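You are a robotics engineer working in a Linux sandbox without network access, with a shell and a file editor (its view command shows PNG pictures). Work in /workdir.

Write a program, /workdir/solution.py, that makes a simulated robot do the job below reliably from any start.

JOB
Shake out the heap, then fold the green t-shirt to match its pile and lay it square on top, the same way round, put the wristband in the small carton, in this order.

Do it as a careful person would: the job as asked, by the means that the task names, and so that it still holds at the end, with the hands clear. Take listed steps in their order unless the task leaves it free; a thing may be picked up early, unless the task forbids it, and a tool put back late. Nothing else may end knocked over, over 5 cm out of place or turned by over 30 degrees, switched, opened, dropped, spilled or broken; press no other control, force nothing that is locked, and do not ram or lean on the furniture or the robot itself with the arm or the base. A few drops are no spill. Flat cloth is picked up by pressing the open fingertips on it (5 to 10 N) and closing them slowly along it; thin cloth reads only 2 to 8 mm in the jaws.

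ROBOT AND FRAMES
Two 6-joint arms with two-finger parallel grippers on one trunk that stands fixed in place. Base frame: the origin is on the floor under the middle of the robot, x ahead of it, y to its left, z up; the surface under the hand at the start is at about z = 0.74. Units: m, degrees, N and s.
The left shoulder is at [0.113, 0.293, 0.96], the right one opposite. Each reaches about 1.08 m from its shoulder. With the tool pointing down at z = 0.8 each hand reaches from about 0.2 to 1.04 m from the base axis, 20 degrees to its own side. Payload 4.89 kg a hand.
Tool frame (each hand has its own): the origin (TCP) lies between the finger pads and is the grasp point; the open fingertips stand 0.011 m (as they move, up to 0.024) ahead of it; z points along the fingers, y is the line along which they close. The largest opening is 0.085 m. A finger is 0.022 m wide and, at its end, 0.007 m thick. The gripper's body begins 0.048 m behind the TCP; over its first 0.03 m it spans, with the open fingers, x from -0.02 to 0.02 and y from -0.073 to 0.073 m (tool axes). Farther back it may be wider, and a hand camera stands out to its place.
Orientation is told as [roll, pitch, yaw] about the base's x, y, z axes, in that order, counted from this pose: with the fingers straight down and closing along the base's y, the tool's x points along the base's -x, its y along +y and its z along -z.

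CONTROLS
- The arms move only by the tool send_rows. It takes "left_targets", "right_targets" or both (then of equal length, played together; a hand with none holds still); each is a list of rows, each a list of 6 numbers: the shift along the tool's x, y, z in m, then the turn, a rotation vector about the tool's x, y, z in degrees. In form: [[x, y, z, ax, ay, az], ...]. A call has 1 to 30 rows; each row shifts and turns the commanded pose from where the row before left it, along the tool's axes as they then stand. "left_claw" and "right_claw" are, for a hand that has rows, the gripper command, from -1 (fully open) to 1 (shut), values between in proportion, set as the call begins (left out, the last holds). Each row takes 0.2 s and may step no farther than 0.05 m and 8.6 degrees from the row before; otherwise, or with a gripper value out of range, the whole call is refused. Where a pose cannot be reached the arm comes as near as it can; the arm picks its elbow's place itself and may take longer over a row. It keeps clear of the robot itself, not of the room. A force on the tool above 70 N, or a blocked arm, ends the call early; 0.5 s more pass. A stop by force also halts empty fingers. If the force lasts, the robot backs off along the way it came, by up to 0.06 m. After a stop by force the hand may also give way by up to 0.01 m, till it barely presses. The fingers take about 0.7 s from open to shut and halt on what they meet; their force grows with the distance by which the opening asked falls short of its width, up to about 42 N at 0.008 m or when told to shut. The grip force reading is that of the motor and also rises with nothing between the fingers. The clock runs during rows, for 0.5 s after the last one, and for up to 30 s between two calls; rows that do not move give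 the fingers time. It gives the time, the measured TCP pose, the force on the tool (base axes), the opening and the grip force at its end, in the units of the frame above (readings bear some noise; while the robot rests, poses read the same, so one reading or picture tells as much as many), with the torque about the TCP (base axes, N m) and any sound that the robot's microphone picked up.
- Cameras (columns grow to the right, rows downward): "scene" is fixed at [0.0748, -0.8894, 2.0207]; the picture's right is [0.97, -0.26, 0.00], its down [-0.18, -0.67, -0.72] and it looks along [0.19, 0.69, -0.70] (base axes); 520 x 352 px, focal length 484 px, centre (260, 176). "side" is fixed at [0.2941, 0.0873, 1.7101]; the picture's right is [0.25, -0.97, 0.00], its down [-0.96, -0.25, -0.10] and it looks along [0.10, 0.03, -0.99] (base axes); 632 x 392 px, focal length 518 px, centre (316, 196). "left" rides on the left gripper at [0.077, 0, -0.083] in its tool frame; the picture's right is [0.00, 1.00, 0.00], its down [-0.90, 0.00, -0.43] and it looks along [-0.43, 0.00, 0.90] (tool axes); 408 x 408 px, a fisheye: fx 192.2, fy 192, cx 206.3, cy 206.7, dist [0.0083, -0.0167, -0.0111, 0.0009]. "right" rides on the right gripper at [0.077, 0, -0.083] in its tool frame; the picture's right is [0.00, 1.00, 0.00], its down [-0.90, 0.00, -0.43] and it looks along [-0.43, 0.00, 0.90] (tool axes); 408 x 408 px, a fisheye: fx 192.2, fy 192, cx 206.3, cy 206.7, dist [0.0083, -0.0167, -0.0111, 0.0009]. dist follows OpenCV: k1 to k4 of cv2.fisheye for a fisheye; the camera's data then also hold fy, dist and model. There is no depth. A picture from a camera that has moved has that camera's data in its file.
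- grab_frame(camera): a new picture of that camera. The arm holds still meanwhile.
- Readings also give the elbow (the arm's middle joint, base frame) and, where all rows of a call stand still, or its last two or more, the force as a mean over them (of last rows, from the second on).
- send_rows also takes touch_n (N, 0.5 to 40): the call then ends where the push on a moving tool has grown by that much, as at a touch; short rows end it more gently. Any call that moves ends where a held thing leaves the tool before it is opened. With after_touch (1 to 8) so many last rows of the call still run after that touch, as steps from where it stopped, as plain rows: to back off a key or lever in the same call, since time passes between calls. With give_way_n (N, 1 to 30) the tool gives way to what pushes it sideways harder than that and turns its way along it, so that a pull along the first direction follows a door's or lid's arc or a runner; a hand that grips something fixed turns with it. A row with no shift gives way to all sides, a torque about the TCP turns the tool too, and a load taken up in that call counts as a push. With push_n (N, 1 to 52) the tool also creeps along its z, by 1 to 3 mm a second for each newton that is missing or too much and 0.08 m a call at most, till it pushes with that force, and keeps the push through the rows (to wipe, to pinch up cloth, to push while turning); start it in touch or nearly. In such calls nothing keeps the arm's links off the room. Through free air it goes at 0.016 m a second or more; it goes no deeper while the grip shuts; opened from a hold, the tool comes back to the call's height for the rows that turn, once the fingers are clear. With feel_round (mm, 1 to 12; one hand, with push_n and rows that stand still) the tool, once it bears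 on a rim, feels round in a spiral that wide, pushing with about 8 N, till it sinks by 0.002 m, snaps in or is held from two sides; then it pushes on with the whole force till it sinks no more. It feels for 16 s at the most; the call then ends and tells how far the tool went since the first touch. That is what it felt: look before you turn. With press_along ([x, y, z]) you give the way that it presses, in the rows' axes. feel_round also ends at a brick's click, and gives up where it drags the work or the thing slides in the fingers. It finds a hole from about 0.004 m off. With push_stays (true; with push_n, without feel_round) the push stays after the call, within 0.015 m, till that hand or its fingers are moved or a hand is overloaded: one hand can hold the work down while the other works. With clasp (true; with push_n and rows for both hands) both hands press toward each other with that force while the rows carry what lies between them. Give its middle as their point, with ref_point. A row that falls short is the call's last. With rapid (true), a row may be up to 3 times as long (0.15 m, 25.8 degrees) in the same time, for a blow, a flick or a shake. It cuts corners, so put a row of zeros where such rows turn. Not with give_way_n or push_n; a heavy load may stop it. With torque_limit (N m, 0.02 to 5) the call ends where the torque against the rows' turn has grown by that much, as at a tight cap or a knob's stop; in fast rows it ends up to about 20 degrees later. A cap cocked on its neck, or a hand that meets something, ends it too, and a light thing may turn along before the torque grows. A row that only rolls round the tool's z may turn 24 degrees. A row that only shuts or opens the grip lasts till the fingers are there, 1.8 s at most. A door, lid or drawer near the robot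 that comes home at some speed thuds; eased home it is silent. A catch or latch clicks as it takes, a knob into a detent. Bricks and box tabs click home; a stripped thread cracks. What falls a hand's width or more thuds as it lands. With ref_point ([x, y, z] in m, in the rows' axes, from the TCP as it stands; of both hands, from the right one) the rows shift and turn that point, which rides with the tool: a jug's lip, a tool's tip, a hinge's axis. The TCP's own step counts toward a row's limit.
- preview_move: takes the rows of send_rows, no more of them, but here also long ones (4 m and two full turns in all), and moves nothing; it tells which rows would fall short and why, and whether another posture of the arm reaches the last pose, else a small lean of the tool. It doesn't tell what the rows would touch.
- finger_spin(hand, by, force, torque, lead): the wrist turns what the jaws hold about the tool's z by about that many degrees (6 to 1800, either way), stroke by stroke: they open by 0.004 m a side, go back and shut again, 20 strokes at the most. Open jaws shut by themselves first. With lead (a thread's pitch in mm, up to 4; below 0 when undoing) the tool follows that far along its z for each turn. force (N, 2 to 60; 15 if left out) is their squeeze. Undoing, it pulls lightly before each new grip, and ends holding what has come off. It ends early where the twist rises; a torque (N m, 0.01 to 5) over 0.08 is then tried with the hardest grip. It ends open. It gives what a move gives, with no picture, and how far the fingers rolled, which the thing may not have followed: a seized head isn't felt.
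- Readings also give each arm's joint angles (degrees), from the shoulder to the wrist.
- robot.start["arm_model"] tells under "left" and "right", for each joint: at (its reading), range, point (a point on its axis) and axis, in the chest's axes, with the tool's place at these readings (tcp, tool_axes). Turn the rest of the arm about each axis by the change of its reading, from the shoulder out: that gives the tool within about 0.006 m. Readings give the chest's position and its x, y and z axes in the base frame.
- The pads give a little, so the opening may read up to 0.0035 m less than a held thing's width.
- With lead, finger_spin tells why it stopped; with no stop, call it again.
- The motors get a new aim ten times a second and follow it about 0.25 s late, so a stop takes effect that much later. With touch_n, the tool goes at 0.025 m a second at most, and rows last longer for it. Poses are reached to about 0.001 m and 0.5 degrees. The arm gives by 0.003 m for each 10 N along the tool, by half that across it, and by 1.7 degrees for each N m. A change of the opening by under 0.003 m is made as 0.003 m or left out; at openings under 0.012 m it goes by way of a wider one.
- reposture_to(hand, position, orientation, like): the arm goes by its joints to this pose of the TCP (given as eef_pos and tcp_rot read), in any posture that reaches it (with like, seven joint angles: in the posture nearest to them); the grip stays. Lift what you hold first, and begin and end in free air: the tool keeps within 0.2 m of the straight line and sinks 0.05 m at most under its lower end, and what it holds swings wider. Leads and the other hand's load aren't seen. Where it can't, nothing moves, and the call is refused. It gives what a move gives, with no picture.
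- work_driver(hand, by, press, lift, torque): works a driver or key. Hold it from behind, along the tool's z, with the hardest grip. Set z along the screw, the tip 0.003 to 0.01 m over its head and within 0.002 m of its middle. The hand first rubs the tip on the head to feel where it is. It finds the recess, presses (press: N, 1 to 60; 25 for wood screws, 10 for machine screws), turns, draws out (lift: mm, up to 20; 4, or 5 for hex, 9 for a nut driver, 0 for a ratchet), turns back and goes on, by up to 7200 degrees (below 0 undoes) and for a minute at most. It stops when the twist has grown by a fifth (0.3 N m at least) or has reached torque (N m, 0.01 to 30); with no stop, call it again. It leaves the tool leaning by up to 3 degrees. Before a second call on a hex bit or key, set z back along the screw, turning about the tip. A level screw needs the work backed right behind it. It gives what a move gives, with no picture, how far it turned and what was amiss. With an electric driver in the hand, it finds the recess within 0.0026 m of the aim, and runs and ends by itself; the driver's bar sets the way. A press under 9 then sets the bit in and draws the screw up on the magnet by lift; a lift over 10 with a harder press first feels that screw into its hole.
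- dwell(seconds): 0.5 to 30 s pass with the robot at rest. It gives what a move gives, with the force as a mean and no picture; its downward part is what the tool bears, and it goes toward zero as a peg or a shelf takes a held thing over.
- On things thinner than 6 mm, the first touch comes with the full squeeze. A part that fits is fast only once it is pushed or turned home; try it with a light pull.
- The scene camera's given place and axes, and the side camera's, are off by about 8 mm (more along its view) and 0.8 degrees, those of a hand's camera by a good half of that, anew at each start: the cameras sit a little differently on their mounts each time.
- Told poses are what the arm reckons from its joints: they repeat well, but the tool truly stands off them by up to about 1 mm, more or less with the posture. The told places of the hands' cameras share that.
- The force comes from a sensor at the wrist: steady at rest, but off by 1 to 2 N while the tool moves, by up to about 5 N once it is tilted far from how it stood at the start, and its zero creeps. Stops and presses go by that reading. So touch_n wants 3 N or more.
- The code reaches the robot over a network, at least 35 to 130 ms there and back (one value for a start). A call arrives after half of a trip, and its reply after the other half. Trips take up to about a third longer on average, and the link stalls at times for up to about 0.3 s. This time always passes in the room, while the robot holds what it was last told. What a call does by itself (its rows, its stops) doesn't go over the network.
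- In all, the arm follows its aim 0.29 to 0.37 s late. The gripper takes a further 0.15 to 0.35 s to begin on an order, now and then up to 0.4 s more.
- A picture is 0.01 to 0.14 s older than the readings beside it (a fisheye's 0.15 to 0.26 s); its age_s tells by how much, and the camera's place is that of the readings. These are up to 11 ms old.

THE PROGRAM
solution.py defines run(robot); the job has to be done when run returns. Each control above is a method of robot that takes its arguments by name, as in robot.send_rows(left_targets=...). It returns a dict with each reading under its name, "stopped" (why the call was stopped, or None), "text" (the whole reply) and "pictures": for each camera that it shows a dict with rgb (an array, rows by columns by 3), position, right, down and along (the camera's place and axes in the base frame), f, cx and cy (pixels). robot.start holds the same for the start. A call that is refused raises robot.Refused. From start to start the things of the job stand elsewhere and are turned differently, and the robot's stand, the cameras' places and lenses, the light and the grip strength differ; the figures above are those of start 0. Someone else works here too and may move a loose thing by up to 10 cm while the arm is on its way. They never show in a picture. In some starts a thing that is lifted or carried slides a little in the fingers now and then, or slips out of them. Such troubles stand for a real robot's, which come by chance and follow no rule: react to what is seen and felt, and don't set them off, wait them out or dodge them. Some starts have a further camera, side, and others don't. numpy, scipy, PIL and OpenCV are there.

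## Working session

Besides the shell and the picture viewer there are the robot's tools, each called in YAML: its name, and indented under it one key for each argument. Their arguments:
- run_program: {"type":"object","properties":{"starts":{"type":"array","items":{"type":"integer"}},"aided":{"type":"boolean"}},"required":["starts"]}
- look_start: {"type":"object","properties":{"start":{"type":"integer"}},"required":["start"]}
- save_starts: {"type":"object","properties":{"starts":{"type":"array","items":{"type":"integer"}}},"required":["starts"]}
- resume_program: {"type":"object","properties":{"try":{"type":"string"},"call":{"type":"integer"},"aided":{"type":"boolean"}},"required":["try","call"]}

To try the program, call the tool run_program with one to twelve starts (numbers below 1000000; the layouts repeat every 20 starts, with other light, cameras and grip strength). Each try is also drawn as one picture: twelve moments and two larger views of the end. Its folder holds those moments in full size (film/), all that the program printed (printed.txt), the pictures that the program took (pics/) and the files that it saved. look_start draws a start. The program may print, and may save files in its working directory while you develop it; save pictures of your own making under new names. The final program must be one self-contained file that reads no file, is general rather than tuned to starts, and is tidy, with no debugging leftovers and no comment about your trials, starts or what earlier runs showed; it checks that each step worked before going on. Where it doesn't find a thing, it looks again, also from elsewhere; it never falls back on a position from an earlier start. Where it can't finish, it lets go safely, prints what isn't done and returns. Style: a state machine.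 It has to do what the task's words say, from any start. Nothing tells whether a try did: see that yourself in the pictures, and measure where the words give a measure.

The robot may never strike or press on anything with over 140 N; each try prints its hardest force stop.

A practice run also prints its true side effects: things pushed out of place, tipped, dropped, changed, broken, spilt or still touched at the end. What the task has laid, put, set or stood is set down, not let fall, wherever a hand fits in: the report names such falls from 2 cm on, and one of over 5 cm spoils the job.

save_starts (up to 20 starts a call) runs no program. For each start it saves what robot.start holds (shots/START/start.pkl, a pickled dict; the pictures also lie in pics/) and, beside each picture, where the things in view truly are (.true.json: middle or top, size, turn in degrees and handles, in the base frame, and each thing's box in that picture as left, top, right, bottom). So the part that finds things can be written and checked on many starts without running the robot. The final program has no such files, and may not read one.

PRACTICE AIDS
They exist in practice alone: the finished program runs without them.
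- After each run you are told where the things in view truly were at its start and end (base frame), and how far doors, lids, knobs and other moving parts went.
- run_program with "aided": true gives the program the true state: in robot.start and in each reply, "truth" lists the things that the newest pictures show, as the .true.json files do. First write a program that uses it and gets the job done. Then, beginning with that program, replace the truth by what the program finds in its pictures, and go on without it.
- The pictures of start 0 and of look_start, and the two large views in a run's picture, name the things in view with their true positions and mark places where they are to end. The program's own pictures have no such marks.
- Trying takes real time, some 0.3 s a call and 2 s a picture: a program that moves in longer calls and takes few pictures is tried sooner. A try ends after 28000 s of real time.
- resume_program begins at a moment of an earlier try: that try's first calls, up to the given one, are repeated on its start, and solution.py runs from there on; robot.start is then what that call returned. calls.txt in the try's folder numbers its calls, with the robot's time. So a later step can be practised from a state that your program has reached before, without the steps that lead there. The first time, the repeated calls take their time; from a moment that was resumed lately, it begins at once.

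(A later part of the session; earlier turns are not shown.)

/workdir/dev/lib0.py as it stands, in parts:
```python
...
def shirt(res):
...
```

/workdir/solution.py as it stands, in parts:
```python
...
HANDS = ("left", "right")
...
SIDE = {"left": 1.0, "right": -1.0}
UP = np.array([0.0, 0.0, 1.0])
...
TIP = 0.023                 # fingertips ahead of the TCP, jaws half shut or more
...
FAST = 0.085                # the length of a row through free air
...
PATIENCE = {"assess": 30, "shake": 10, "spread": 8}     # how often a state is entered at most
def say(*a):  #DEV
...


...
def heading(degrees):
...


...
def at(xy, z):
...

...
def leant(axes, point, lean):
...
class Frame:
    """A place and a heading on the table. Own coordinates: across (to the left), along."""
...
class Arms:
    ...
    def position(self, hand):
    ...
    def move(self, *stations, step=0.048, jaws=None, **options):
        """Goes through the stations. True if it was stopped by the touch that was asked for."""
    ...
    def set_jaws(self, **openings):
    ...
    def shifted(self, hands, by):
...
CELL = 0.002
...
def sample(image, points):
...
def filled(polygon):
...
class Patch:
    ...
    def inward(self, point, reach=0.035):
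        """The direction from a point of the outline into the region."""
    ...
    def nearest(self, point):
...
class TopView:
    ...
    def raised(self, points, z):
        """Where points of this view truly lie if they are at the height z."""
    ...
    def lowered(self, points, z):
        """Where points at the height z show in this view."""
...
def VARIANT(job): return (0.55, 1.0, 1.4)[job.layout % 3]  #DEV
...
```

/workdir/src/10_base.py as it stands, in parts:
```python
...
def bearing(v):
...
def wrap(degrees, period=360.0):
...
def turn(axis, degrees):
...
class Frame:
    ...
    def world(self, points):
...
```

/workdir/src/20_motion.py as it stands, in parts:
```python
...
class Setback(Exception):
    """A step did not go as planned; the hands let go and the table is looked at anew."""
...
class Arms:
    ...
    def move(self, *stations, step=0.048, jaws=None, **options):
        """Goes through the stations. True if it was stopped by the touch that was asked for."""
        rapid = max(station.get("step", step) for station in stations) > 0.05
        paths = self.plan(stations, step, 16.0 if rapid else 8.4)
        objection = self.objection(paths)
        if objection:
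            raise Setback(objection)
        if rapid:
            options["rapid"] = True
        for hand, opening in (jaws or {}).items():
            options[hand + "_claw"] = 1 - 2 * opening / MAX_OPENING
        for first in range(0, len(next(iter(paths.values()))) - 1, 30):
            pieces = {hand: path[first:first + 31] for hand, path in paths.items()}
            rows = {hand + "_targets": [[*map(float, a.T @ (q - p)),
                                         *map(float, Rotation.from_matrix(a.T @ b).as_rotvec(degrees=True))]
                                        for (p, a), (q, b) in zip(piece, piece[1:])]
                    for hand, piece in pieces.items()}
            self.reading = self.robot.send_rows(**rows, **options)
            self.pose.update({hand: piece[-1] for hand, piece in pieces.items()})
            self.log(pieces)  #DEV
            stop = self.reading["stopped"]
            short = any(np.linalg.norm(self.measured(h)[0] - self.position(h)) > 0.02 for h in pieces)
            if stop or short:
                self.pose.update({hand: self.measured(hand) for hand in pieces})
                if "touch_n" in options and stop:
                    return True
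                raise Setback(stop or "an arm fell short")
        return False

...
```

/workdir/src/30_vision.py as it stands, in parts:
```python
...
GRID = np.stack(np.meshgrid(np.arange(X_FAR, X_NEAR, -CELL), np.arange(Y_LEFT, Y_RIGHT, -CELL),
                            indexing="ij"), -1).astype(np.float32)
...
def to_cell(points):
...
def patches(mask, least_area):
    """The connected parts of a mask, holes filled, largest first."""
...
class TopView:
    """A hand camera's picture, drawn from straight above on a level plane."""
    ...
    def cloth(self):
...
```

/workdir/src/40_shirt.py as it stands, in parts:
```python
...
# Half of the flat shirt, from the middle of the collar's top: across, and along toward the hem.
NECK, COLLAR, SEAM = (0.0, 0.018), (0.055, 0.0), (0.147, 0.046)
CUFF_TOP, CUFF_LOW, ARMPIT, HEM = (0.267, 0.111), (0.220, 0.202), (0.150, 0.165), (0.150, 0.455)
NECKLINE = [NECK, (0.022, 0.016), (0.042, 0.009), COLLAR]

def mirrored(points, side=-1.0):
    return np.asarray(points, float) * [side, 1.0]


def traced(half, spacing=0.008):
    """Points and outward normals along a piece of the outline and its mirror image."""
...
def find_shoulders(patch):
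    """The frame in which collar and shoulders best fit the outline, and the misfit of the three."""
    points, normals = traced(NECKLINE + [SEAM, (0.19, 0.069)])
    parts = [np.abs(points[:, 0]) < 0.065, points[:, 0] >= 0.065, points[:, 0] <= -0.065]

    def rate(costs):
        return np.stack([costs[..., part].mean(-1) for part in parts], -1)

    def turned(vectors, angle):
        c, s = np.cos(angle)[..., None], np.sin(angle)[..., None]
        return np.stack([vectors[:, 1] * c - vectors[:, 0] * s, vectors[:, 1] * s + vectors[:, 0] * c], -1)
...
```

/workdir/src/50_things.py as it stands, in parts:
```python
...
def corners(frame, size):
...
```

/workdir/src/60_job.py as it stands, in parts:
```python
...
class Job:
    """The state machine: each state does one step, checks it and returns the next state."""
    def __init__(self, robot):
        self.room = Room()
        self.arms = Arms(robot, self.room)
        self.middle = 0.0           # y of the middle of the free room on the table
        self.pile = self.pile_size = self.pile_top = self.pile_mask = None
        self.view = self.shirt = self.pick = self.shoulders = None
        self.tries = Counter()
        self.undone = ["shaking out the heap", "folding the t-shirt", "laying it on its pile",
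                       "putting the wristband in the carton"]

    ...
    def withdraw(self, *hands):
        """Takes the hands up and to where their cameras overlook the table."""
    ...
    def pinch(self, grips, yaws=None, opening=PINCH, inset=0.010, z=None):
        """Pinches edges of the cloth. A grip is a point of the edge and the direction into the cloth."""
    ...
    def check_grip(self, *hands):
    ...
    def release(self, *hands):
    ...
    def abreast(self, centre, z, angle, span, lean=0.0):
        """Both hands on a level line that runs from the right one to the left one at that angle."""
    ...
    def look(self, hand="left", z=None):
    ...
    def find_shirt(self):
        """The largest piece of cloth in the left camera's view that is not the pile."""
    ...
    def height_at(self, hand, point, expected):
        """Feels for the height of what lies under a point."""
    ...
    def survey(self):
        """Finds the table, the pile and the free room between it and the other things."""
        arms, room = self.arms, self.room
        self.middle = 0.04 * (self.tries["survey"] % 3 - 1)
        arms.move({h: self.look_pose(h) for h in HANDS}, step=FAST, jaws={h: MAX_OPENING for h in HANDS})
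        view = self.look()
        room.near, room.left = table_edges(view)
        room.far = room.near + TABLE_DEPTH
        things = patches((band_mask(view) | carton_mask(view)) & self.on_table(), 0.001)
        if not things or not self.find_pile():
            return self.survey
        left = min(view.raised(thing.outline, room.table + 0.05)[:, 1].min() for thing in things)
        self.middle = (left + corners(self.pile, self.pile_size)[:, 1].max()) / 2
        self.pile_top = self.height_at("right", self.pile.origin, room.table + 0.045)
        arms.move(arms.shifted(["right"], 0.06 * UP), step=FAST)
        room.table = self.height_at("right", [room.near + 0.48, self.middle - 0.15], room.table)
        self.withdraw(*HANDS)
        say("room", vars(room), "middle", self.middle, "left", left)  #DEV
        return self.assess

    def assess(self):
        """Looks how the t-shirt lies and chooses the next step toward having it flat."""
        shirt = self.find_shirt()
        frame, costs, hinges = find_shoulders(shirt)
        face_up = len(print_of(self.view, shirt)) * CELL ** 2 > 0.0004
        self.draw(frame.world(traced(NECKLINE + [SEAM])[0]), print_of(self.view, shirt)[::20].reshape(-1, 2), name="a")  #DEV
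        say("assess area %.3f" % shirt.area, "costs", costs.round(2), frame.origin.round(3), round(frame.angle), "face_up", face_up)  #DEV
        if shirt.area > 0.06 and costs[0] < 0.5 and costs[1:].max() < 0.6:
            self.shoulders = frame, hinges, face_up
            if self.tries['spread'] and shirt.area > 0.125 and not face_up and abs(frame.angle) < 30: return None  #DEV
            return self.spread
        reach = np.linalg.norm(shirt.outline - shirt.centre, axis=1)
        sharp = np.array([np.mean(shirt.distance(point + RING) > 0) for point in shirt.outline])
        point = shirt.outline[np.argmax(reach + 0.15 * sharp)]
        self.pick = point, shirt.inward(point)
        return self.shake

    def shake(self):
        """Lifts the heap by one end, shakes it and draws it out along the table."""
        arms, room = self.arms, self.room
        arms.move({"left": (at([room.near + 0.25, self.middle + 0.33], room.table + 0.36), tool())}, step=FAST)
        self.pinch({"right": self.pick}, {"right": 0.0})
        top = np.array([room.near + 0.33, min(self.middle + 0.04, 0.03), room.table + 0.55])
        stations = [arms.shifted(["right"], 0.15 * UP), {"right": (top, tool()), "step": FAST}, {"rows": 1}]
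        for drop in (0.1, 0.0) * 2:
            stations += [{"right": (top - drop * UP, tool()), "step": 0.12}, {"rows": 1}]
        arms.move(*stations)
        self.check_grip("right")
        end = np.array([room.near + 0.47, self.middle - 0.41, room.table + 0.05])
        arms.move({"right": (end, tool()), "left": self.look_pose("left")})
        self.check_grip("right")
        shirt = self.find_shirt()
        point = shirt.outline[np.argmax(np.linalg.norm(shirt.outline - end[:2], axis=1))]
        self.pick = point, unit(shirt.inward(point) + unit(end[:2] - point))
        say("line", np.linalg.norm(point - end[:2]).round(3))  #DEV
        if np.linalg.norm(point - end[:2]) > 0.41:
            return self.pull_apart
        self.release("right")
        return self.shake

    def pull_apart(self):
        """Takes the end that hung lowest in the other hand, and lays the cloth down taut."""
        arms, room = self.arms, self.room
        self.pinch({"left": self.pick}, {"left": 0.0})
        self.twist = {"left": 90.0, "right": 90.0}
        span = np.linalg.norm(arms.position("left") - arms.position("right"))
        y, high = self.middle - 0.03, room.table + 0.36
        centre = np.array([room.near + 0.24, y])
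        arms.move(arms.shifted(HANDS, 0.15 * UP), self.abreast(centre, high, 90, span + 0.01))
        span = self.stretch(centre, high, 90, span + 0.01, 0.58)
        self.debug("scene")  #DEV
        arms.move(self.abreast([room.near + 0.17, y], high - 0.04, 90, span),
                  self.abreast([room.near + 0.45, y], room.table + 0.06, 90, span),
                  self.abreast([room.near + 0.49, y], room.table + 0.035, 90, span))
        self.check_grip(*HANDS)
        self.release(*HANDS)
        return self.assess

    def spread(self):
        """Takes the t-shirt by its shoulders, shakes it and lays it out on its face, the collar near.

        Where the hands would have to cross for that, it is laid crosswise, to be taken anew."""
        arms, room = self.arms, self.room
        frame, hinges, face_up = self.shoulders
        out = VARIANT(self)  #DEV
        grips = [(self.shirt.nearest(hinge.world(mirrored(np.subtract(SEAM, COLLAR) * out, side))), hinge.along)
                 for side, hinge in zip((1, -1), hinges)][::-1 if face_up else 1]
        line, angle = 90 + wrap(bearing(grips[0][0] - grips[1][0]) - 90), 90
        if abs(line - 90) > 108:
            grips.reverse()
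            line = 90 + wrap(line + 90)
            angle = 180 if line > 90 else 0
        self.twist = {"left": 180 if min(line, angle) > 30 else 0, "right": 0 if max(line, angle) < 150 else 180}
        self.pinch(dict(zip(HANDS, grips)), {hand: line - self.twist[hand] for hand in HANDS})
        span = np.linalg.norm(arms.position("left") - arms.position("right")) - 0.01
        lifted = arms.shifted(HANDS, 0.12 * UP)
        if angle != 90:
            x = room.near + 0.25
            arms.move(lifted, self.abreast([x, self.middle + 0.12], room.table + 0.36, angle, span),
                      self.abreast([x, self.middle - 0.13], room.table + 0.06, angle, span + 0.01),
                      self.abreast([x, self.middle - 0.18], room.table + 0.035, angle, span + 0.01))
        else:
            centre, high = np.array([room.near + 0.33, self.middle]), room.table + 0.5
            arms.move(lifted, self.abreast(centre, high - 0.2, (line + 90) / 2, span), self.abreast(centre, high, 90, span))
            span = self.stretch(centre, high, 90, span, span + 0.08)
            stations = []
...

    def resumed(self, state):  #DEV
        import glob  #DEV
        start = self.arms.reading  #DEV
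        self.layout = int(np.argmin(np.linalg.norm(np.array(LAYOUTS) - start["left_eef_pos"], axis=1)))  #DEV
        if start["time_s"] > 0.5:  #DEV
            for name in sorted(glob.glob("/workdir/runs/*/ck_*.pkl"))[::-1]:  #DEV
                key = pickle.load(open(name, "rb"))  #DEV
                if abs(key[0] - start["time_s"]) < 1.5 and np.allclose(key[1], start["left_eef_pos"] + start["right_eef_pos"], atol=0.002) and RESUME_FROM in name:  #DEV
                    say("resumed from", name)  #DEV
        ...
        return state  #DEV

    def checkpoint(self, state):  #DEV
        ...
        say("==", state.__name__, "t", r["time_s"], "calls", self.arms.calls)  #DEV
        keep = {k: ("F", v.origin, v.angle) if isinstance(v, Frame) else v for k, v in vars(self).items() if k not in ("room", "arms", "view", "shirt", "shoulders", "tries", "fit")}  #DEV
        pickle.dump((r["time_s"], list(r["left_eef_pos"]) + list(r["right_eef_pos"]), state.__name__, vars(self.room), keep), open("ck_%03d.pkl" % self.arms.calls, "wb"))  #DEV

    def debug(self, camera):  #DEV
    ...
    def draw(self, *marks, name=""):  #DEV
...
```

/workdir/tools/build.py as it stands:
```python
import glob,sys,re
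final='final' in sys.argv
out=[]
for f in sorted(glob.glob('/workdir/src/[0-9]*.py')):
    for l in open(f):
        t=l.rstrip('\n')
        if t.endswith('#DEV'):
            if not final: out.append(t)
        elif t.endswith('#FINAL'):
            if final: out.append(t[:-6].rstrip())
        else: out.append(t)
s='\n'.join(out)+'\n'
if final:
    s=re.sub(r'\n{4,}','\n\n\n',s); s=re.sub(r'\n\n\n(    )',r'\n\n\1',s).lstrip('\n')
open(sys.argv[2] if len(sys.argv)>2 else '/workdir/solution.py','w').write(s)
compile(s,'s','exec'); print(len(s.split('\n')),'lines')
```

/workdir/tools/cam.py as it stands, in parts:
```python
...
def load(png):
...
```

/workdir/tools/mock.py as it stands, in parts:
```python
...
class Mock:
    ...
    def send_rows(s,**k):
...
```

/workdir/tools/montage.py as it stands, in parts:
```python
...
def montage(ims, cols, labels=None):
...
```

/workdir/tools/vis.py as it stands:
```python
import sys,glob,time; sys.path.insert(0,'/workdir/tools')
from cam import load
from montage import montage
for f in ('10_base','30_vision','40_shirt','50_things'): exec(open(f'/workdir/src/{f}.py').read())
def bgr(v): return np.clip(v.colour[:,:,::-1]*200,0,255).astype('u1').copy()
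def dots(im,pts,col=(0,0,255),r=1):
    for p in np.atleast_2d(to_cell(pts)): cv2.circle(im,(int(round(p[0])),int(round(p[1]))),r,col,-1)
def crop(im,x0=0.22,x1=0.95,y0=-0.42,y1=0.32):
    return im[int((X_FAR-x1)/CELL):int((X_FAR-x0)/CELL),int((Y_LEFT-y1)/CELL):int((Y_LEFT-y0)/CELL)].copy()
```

View /workdir/tmp/m.png

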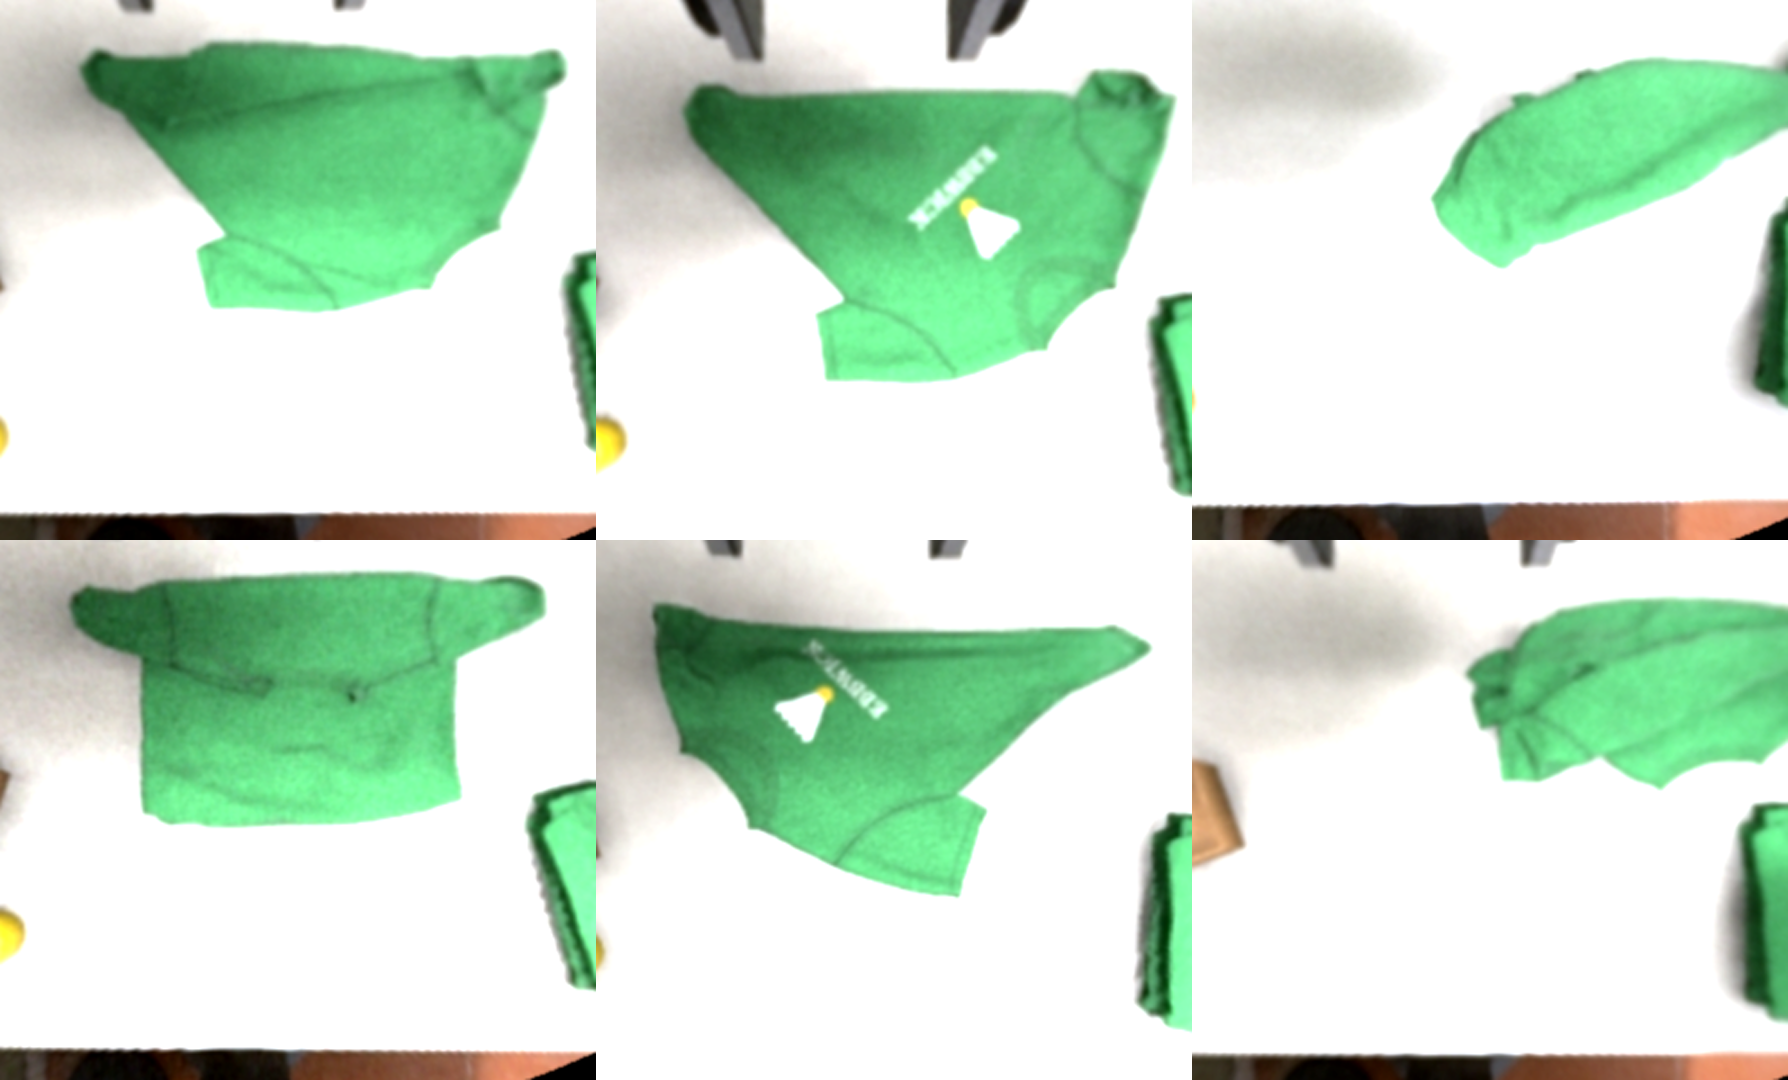

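View /workdir/tmp/m2.png

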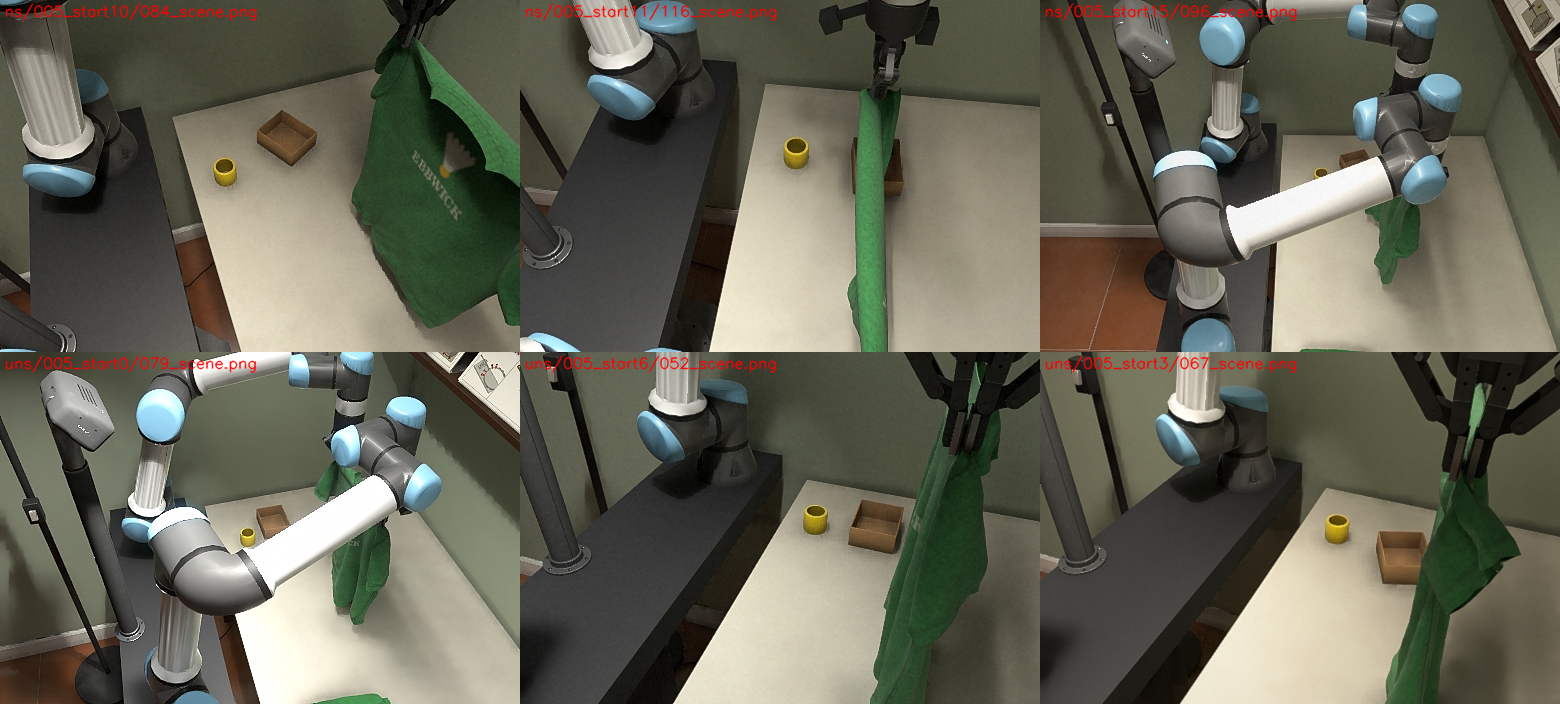

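```bash
cd /workdir && head -22 runs/005_start10/calls.txt | cut -c1-150; tail -5 runs/005_start10/calls.txt | cut -c1-150; sed -n '/== spread/,$p' runs/005_start10/log.txt | cut -c1-220; cat > tmp/t6.py <<'E'
import sys; sys.path.insert(0,'tools')
from vis import *
ims=[]
for s in (10,5,6,15):
    f=sorted(glob.glob(f'runs/005_start{s}/pics/*_left.png'))[-1 if s!=5 else -3]; print(f)
    v=TopView(load(f),0.743); p=patches(v.cloth()&(GRID[...,1]>-0.33),0.05)[0]
    fr,c,h=find_shoulders(p)
    U,V=np.meshgrid(np.arange(0.3,-0.3,-0.0008),np.arange(0.52,-0.04,-0.0008))
    cell=to_cell(fr.world(np.dstack([U,V]))).astype('f4')
    im=cv2.remap(bgr(v),cell[...,0],cell[...,1],cv2.INTER_CUBIC)
    im=np.clip((im.astype(float)-10)*1.4,0,255).astype('u1')
    for u in np.arange(-0.3,0.3,0.05): im[::5,int((0.3-u)/0.0008)-1]=(255,0,0)
    for w in np.arange(0,0.51,0.05): im[int((0.52-w)/0.0008),::5]=(255,0,0)
    for q in traced(NECKLINE+[SEAM,CUFF_TOP,CUFF_LOW,ARMPIT,HEM,(0,HEM[1])])[0]: cv2.circle(im,(int((0.3-q[0])/0.0008),int((0.52-q[1])/0.0008)),1,(0,0,255),-1)
    ims.append(im)
cv2.imwrite('tmp/m.png',montage(ims,2))
E
python tmp/t6.py
```

```text
1 1.9 s send_rows
2 1.9 s grab_frame
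3 2.1 s grab_frame
4 4.3 s send_rows
5 8.3 s send_rows
6 9.3 s send_rows
7 11.9 s send_rows
8 15.0 s send_rows
9 18.0 s send_rows
10 18.1 s grab_frame
11 19.9 s send_rows
12 23.2 s send_rows
13 24.9 s send_rows
14 29.5 s send_rows
15 33.2 s send_rows
16 33.3 s grab_frame
17 35.9 s send_rows
18 38.4 s send_rows
19 41.4 s send_rows
20 42.3 s send_rows
21 43.2 s send_rows
22 43.3 s grab_frame
66 136.3 s grab_frame
67 141.7 s send_rows
68 144.8 s send_rows
69 147.3 s send_rows
70 147.4 s grab_frame
== spread t 120.9 calls 58
    #59 t124.6 r775 l [0.466, -0.084, 0.764] [0, 0, -56] w45.2 F[0, 1, 9] r [0.65, -0.303, 0.764] [0, 0, 132] w45.2 F[0, 0, 1] 
    #60 t127.2 r794 l [0.467, -0.085, 0.766] [0, 0, -56] w3.0 F[1, 2, 15] r [0.65, -0.303, 0.766] [0, 0, 132] w3.0 F[0, 0, 4] 
    #61 t130.5 r817 l [0.56, 0.091, 1.236] [0, 0, -90] w3.0 F[0, 0, 0] r [0.56, -0.186, 1.241] [0, 0, 90] w3.0 F[0, 0, -1] 
    #62 t131.4 r823 l [0.561, 0.099, 1.237] [0, 0, -90] w3.0 F[-1, -1, 0] r [0.56, -0.193, 1.241] [0, 0, 90] w3.0 F[0, 0, 0] 
    #63 t132.4 r828 l [0.561, 0.106, 1.236] [0, 0, -90] w3.0 F[0, -2, 0] r [0.56, -0.201, 1.241] [0, 0, 90] w3.0 F[0, 2, 0] 
    #64 t133.3 r832 l [0.56, 0.112, 1.237] [0, 0, -90] w3.0 F[-1, -4, 0] r [0.56, -0.208, 1.241] [0, 0, 90] w3.0 F[0, 4, 0] 
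    #65 t136.2 r849 l [0.56, 0.113, 1.236] [0, 0, -90] w3.0 F[-1, -4, 0] r [0.559, -0.208, 1.241] [0, 0, 90] w3.0 F[0, 4, -1] 
    #67 t141.7 r881 l [0.331, 0.113, 0.77] [0, 0, -90] w3.0 F[0, -3, 1] r [0.33, -0.206, 0.774] [0, 0, 90] w3.0 F[0, 3, 0] 
    #68 t144.8 r895 l [0.33, 0.114, 0.77] [0, 0, -90] w45.2 F[0, 0, 0] r [0.33, -0.207, 0.774] [0, 0, 90] w44.8 F[0, 0, 0] 
    #69 t147.3 r901 l [0.56, 0.003, 1.146] [0, 0, 0] w45.2 F[0, 0, 0] r [0.558, -0.457, 1.15] [0, 0, 0] w44.8 F[0, 0, 0] 
== assess t 147.3 calls 69
   truth {'centre': [0.487, -0.038, 0.744], 'top_z': 0.761, 'own_corners': [[0.742, 0.132, 0.757], [0.728, -0.181, 0.744], [0.38, -0.3, 0.741], [0.404, 0.176, 0.741]], 'lies_open': 0.92, 'neck': [0.273, -0.045, 0.742]}
   truth {'centre': [0.487, -0.038, 0.744], 'top_z': 0.761, 'own_corners': [[0.742, 0.132, 0.757], [0.728, -0.181, 0.744], [0.38, -0.3, 0.741], [0.404, 0.176, 0.741]], 'lies_open': 0.92, 'neck': [0.273, -0.045, 0.742]}
assess area 0.165 costs [0.3  0.26 0.26] [ 0.26  -0.039] -1 face_up False
runs/005_start10/pics/089_left.png
runs/005_start5/pics/064_left.png
runs/005_start6/pics/057_left.png
runs/005_start15/pics/101_left.png
```

View /workdir/tmp/m.png

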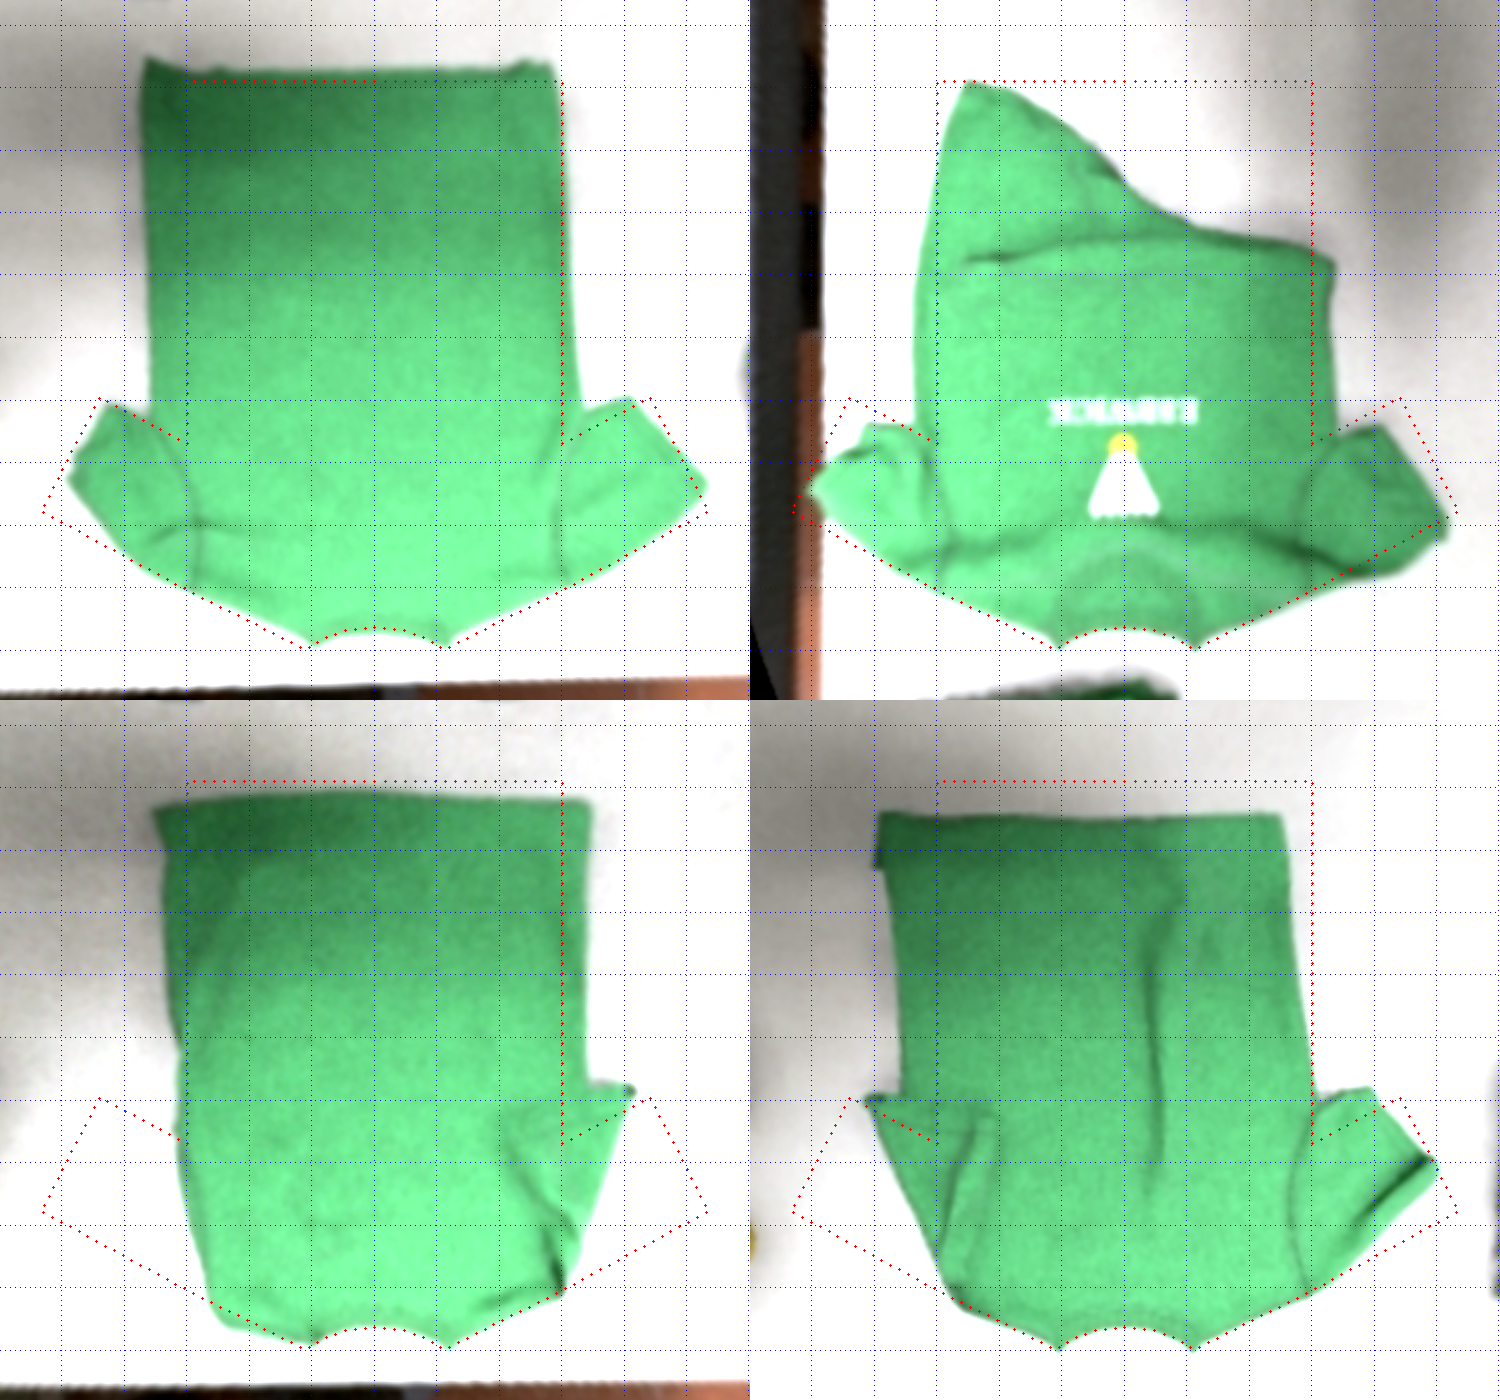

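```bash
cd /workdir
python - <<'E'
p='/workdir/src/40_shirt.py'; s=open(p).read()
a=s.index('NECK, COLLAR'); b=s.index('def mirrored')
s=s[:a]+'''NECK, COLLAR, SEAM, ARM = (0.0, 0.016), (0.055, 0.0), (0.145, 0.050), (0.190, 0.076)
CUFF_TOP, CUFF_LOW, ARMPIT, HEM = (0.259, 0.129), (0.208, 0.199), (0.168, 0.186), (0.168, 0.472)
NECKLINE = [NECK, (0.022, 0.014), (0.042, 0.008), COLLAR]


'''+s[b:]
s=s.replace("[SEAM, (0.19, 0.069)]","[SEAM, ARM]")
s+='''class Layout:
    """A t-shirt that lies open: its own frame, from the collar to the middle of the hem, and its outline in it."""

    def __init__(self, patch, collar):
        own = collar.own(patch.points)
        low = own[(own[:, 1] > 0.36) & (own[:, 1] < 0.42)]
        drift = (low[:, 0].min() + low[:, 0].max()) / 2 if len(low) else 0.0
        self.frame = Frame(collar.origin, collar.angle + np.degrees(np.arctan2(drift, 0.39)))
        self.patch, self.points, self.outline = patch, self.frame.own(patch.points), self.frame.own(patch.outline)

    def edge(self, side, along):
        """How far out the cloth reaches on one side, at a distance from the collar."""
        near = self.outline[np.abs(self.outline[:, 1] - along) < 0.006, 0]
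        return float(np.max(side * near)) if len(near) else 0.0

    def end(self, across, way=1.0):
        """Where the cloth ends toward the hem, or toward the collar, at a distance from the middle."""
        near = self.outline[np.abs(self.outline[:, 0] - across) < 0.006, 1]
        return way * float(np.max(way * near)) if len(near) else 0.0

    def sleeve(self, side):
        """The share of a sleeve that lies outside the body."""
        shape = np.array([(0.18, 0.07), CUFF_TOP, CUFF_LOW, (0.18, 0.19)], np.float32)
        out = (side * self.points[:, 0] > 0.18) & (self.points[:, 1] < 0.24)
        return out.sum() * CELL ** 2 / cv2.contourArea(shape)

    def cuff(self, side):
        """The middle of a sleeve's end, and the direction into the sleeve."""
        outward = mirrored(heading(32), side)
        line = self.outline[(self.outline[:, 1] < 0.24) & (side * self.outline[:, 0] > 0.1)]
        reach = line @ outward
        point = self.patch.nearest(self.frame.world(line[reach > reach.max() - 0.012].mean(0)))
        return point, self.patch.inward(point, 0.025)


'''
open(p,'w').write(s)

p='/workdir/src/60_job.py'; s=open(p).read()
s=s.replace('''        self.pile_top = self.height_at("right", self.pile.origin, room.table + 0.045)
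        arms.move(arms.shifted(["right"], 0.06 * UP), step=FAST)
''','''        above = self.view
        arms.move(arms.shifted(["right"], [0.0, 0.17, 0.0]), step=FAST)
        self.pile_top = height_between(above, self.look("right"), corners(self.pile, 0.8 * self.pile_size))
        say("pile top", self.pile_top)  #DEV
''')
s=s.replace('''        top = np.array([room.near + 0.33, min(self.middle + 0.04, 0.03), room.table + 0.55])
''','''        top = np.array([0.55, 0.0, room.table + 0.55])
''')
s=s.replace("y, high = self.middle - 0.03, room.table + 0.36","y, high = self.middle - 0.03, room.table + 0.42")
s=s.replace('''        arms.move(self.abreast([room.near + 0.17, y], high - 0.04, 90, span),
                  self.abreast([room.near + 0.45, y], room.table + 0.06, 90, span),''','''        arms.move(self.abreast([room.near + 0.12, y], high - 0.02, 90, span), {"rows": 1},
                  self.abreast([room.near + 0.43, y], room.table + 0.06, 90, span),''')
s=s.replace('''        self.release(*HANDS)
        return self.assess

    def spread''','''        self.held = np.array([arms.position(hand)[:2] for hand in HANDS])
        self.release(*HANDS)
        return self.assess

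    def spread''')
s=s.replace('''        point = shirt.outline[np.argmax(reach + 0.15 * sharp)]
''','''        fresh = np.linalg.norm(shirt.outline[:, None] - self.held, axis=2).min(1, initial=1.0) > 0.12
        point = shirt.outline[np.argmax(reach + 0.15 * sharp + fresh)]
''')
s=s.replace('''        self.pinch({"right": self.pick}, {"right": 0.0})
''','''        self.pinch({"right": self.pick}, {"right": 0.0})
        self.held = np.zeros((0, 2))
''')
s=s.replace('''        self.tries = Counter()
        self.undone''','''        self.held = np.zeros((0, 2))        # where the hands last let go of the taut cloth
        self.tries = Counter()
        self.undone''')
s=s.replace('''            if self.tries['spread'] and shirt.area > 0.125 and not face_up and abs(frame.angle) < 30: return None  #DEV
            return self.spread''','''            self.layout = layout = Layout(shirt, frame)
            widths = [layout.edge(1, along) + layout.edge(-1, along) for along in (0.24, 0.34, 0.44)]
            lengths = [layout.end(across) for across in (-0.14, 0.0, 0.14)]
            sleeves = [layout.sleeve(side) for side in (1, -1)]
            say("flat?", np.round(widths, 3), np.round(lengths, 3), np.round(sleeves, 2))  #DEV
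            if not face_up and abs(frame.angle) < 20 and min(widths) > 0.31 and min(lengths) > 0.455 and min(sleeves) > 0.6:
                self.sides = [1, -1]
                return self.fold_side
            return self.spread''')
s=s.replace("        out = VARIANT(self)  #DEV\n","        out = 1.0\n")
s=s.replace("x = room.near + 0.25","x = max(room.near + 0.25, 0.48)")
s=s.replace("self.layout = int(np.argmin","self.number = int(np.argmin")
s=s.replace('("room", "arms", "view", "shirt", "shoulders", "tries", "fit")','("room", "arms", "view", "shirt", "shoulders", "tries", "layout")')
s=s.replace('''    def resumed(self''','''    def turn_over(self, grips, targets, way, lean, z):
        """Carries pinched edges over the cloth to their targets, which lie toward way, and slips off them."""
        arms = self.arms
        starts = {hand: arms.pose[hand] for hand in grips}

        def station(share, rise, tilt):
            poses = {}
            for hand, (start, axes) in starts.items():
                path = targets[hand] - start[:2]
                axes = leant(axes, -way, tilt)
                tip = at(start[:2] + share * path, z + rise * np.linalg.norm(path) / 2)
                poses[hand] = tip - TIP * axes[:, 2], axes
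            return poses

        arms.move(station(0.12, 0.4, 0), station(0.4, 0.8, 0.3 * lean), station(0.65, 0.7, 0.7 * lean),
                  station(0.9, 0.25, lean), station(1.0, 0.0, lean), step=0.035)
        self.check_grip(*grips)
        for hand in grips: self.debug(hand)  #DEV
        arms.set_jaws(**{hand: 0.02 for hand in grips})
        arms.move(arms.shifted(grips, at(0.03 * way, 0.015)), arms.shifted(grips, at(0.05 * way, 0.08)), step=0.03)
        self.withdraw(*grips)

    def fold_side(self):
        """Folds one side in, by its sleeve and its corner of the hem."""
        layout, side = self.layout, self.sides[0]
        frame, half = layout.frame, 0.102
        along = layout.end(side * 0.14) - 0.02
        cuff, corner = layout.cuff(side), (frame.world([side * layout.edge(side, along), along]), -side * frame.across)
        grips = {"left": cuff, "right": corner}
        self.draw(np.array([cuff[0], corner[0]]), name="g")  #DEV
        self.pinch(grips, {"left": 0.0, "right": 0.0}, opening=OPENING(self), inset=INSET(self))
        for hand in grips: self.debug(hand)  #DEV
        targets = {}
        for hand, (point, _) in grips.items():
            across, along = frame.own(point)
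            targets[hand] = frame.world([2 * side * half - across + side * SHORT(self), along])
        self.turn_over(grips, targets, -side * frame.across, LEAN(self), self.room.table + 0.012)
        self.layout = Layout(self.find_shirt(), frame)
        self.layout.frame = frame; self.layout.outline = frame.own(self.shirt.outline); self.layout.points = frame.own(self.shirt.points)  #DEV
        say("edges", [[round(self.layout.edge(s, v), 3) for v in np.arange(0.05, 0.46, 0.05)] for s in (1, -1)])  #DEV
        self.sides.pop(0)
        return self.fold_side if self.sides else self.fold_hem

    def fold_hem(self):
        """Folds the hem up to the collar."""
        layout = self.layout
        frame = layout.frame
        grips = {hand: (frame.world([0.075 * SIDE[hand], layout.end(0.075 * SIDE[hand])]), -frame.along) for hand in HANDS}
        self.pinch(grips, {hand: -90 * SIDE[hand] for hand in HANDS})
        for hand in grips: self.debug(hand)  #DEV
        targets = {hand: frame.world([0.075 * SIDE[hand], 0.035]) for hand in HANDS}
        self.turn_over(grips, targets, -frame.along, 25, self.room.table + 0.018)
        self.find_shirt()
        return None  #DEV

    def resumed(self''')
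open(p,'w').write(s)
p='/workdir/src/50_things.py'; s=open(p).read()
s+='''def height_between(first, second, region):
    """The height of a level, patterned region, from two views of it."""
    points = GRID[filled(region)].astype(float)
    heights = first.z + np.arange(-0.05, 0.06, 0.001)
    own = sample(first.red, points)
    scores = [np.corrcoef(own, sample(second.red, second.lowered(first.raised(points, z), z)))[0, 1] for z in heights]
    return float(heights[np.argmax(scores)])


'''
open(p,'w').write(s)
E
cat > src/55_exp.py <<'E'
RESUME_FROM, RESUME_STATE = "", None  #DEV
PATIENCE.update(spread=4, shake=5)  #DEV
def OPENING(job): return 0.035  #DEV
def INSET(job): return 0.005  #DEV
def SHORT(job): return 0.012  #DEV
def LEAN(job): return 30  #DEV
E
python tools/build.py; cat > tmp/t7.py <<'E'
import sys,os,glob; sys.path.insert(0,'/workdir/tools')
from mock import *
globals().update(G)
os.chdir('/workdir/tmp/mock')
for f in glob.glob('*'): os.remove(f)
P='/workdir/runs/005_start10/pics/089_left.png'
m=Mock(10,[P]*30); J=Job(m); k=pickle.load(open('/workdir/runs/005_start10/ck_069.pkl','rb'))
vars(J.room).update(k[3]); vars(J).update({k: Frame(*v[1:]) if isinstance(v, tuple) and v[:1] == ("F",) else v for k, v in k[4].items()})
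J.withdraw(*HANDS); st=J.assess
while st: st=st()
print(open('log.txt').read())
E
python tmp/t7.py | cut -c1-200
```

```text
968 linesTraceback (most recent call last):
  File "/workdir/tmp/t7.py", line 8, in <module>
    vars(J.room).update(k[3]); vars(J).update({k: Frame(*v[1:]) if isinstance(v, tuple) and v[:1] == ("F",) else v for k, v in k[4].items()})
                                                                                            ^^^^^^^^^^^^^^^
ValueError: The truth value of an array with more than one element is ambiguous. Use a.any() or a.all()
```

```bash
cd /workdir && sed -i 's/isinstance(v, tuple) and v\[:1\] == ("F",)/isinstance(v, tuple) and isinstance(v[0], str)/' src/60_job.py tmp/t7.py && python - <<'E'
p='/workdir/src/20_motion.py'; s=open(p).read()
s=s.replace('''                raise Setback(stop or''','''                say(self.reading["text"])  #DEV
                raise Setback(stop or''')
s=s.replace('''            self.reading = self.robot.send_rows(''','''            if PREVIEW: say("preview", {k: v for k, v in self.robot.preview_move(**rows).items() if k != "pictures"}); PREVIEW.pop()  #DEV
            self.reading = self.robot.send_rows(''')
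open(p,'w').write(s)
E
echo "PREVIEW = []  #DEV" >> src/55_exp.py; python tools/build.py;  python tmp/t7.py | cut -c1-200; sed -i 's/PREVIEW = \[\]/PREVIEW = [1]/' src/55_exp.py; python tools/build.py
```

```text
971 lines
    #1 t2.0 r0 l [0.562, 0.004, 1.15] [0, 0, 0] w85.1 F[0, 0, 0] r [0.562, -0.456, 1.15] [0, 0, 0] w85.1 F[0, 0, 0]  
assess area 0.165 costs [0.18 0.32 0.26] [ 0.259 -0.039] -1 face_up False
flat? [0.34  0.334 0.332] [0.465 0.464 0.474] [0.84 1.41]
    #3 t5.2 r0 l [0.43, 0.183, 0.763] [0, 0, -31] w35.0 F[0, 0, 0] r [0.709, 0.133, 0.763] [0, 0, 1] w35.0 F[0, 0, 0]  
    #4 t6.0 r0 l [0.43, 0.183, 0.763] [0, 0, -31] w4.0 F[0, 0, 0] r [0.709, 0.133, 0.763] [0, 0, 1] w4.0 F[0, 0, 0]  
    #7 t9.0 r0 l [0.438, -0.052, 0.772] [26, 16, -28] w4.0 F[0, 0, 0] r [0.712, 0.009, 0.772] [30, 0, 1] w4.0 F[0, 0, 0]  
    #10 t9.8 r0 l [0.438, -0.052, 0.772] [26, 16, -28] w20.0 F[0, 0, 0] r [0.712, 0.009, 0.772] [30, 0, 1] w20.0 F[0, 0, 0]  
    #11 t11.4 r0 l [0.439, -0.102, 0.852] [26, 16, -28] w20.0 F[0, 0, 0] r [0.713, -0.041, 0.852] [30, 0, 1] w20.0 F[0, 0, 0]  
    #12 t13.6 r0 l [0.562, 0.004, 1.15] [0, 0, 0] w20.0 F[0, 0, 0] r [0.562, -0.456, 1.15] [0, 0, 0] w20.0 F[0, 0, 0]  
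edges [[0.144, 0.208, 0.237, 0.211, 0.169, 0.168, 0.167, 0.168, 0.167], [0.185, 0.256, 0.256, 0.209, 0.169, 0.168, 0.167, 0.166, 0.163]]
    #14 t16.2 r0 l [0.415, -0.279, 0.763] [0, 0, 43] w35.0 F[0, 0, 0] r [0.708, -0.187, 0.763] [0, 0, 1] w35.0 F[0, 0, 0]  
    #15 t17.0 r0 l [0.415, -0.279, 0.763] [0, 0, 43] w4.0 F[0, 0, 0] r [0.708, -0.187, 0.763] [0, 0, 1] w4.0 F[0, 0, 0]  
    #18 t20.4 r0 l [0.412, 0.008, 0.772] [-23, 19, 39] w4.0 F[0, 0, 0] r [0.705, -0.07, 0.772] [-30, 0, 1] w4.0 F[0, 0, 0]  
    #21 t21.2 r0 l [0.412, 0.008, 0.772] [-23, 19, 39] w20.0 F[0, 0, 0] r [0.705, -0.07, 0.772] [-30, 0, 1] w20.0 F[0, 0, 0]  
    #22 t22.8 r0 l [0.41, 0.058, 0.852] [-23, 19, 39] w20.0 F[0, 0, 0] r [0.704, -0.02, 0.852] [-30, 0, 1] w20.0 F[0, 0, 0]  
    #23 t25.0 r0 l [0.562, 0.004, 1.15] [0, 0, 0] w20.0 F[0, 0, 0] r [0.562, -0.456, 1.15] [0, 0, 0] w20.0 F[0, 0, 0]  
edges [[0.144, 0.208, 0.237, 0.211, 0.169, 0.168, 0.167, 0.168, 0.167], [0.185, 0.256, 0.256, 0.209, 0.169, 0.168, 0.167, 0.166, 0.163]]
    #25 t27.8 r0 l [0.714, 0.046, 0.763] [0, 0, -89] w45.0 F[0, 0, 0] r [0.712, -0.104, 0.763] [0, 0, 91] w45.0 F[0, 0, 0]  
    #26 t28.6 r0 l [0.714, 0.046, 0.763] [0, 0, -89] w4.0 F[0, 0, 0] r [0.712, -0.104, 0.763] [0, 0, 91] w4.0 F[0, 0, 0]  
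    #29 t33.2 r0 l [0.283, 0.037, 0.779] [25, 0, -89] w4.0 F[0, 0, 0] r [0.286, -0.113, 0.779] [-25, 0, 91] w4.0 F[0, 0, 0]  
    #32 t34.0 r1 l [0.283, 0.037, 0.779] [25, 0, -89] w20.0 F[0, 0, 0] r [0.286, -0.113, 0.779] [-25, 0, 91] w20.0 F[0, 0, 0]  
    #33 t35.6 r1 l [0.233, 0.036, 0.859] [25, 0, -89] w20.0 F[0, 0, 0] r [0.236, -0.114, 0.859] [-25, 0, 91] w20.0 F[0, 0, 0]  
    #34 t37.8 r1 l [0.562, 0.004, 1.15] [0, 0, 0] w20.0 F[0, 0, 0] r [0.562, -0.456, 1.15] [0, 0, 0] w20.0 F[0, 0, 0]  

971 lines
```

```bash
cd /workdir && python - <<'E'
p='/workdir/src/60_job.py'; s=open(p).read()
s=s.replace("                axes = leant(axes, -way, tilt)\n","                skew = wrap(bearing(axes[:, 1]) - bearing(way), 180)\n                axes = leant(turn(UP, -2 * skew * share) @ axes, -way, tilt)\n")
open(p,'w').write(s)
E
python tools/build.py
```

```text
972 lines
```

resume_program:
  try: "005_start10"
  call: 69
  aided: true

```text
start 10: the program ran to its end; ended at 200 s after 38 calls; force stops 1, the hardest at 70 N; side effects: none; picture: runs/006_start10/film.png
truly, at the start (base frame, m): green t-shirt middle [0.474, -0.02, 0.775], its own corners (two of the hem, then the upper outer ends) [[0.393, -0.015, 0.742], [0.469, 0.003, 0.741], [0.491, -0.118, 0.741], [0.413, 0.053, 0.743]], the middle of its top edge [0.565, -0.073, 0.741], 17% lying open; wristband middle [0.32, 0.301, 0.765], turned -91.0 degrees; band carton top [0.501, 0.356, 0.744], turned -61.0 degrees; small carton middle [0.501, 0.356, 0.765], turned -61.0 degrees
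truly, at the end (base frame, m): green t-shirt middle [0.392, -0.028, 0.754], its own corners (two of the hem, then the upper outer ends) [[0.256, 0.003, 0.758], [0.259, -0.09, 0.742], [0.372, 0.011, 0.758], [0.423, -0.025, 0.761]], the middle of its top edge [0.286, -0.038, 0.742], 27% lying open; wristband middle [0.32, 0.301, 0.765], turned -91.0 degrees; band carton top [0.501, 0.356, 0.744], turned -61.0 degrees; folded green t-shirt middle [0.411, -0.461, 0.771], turned -83.0 degrees; folded green t-shirt middle [0.423, -0.452, 0.75], turned -86.0 degrees
Not done: shaking out the heap; folding the t-shirt; laying it on its pile; putting the wristband in the carton
```

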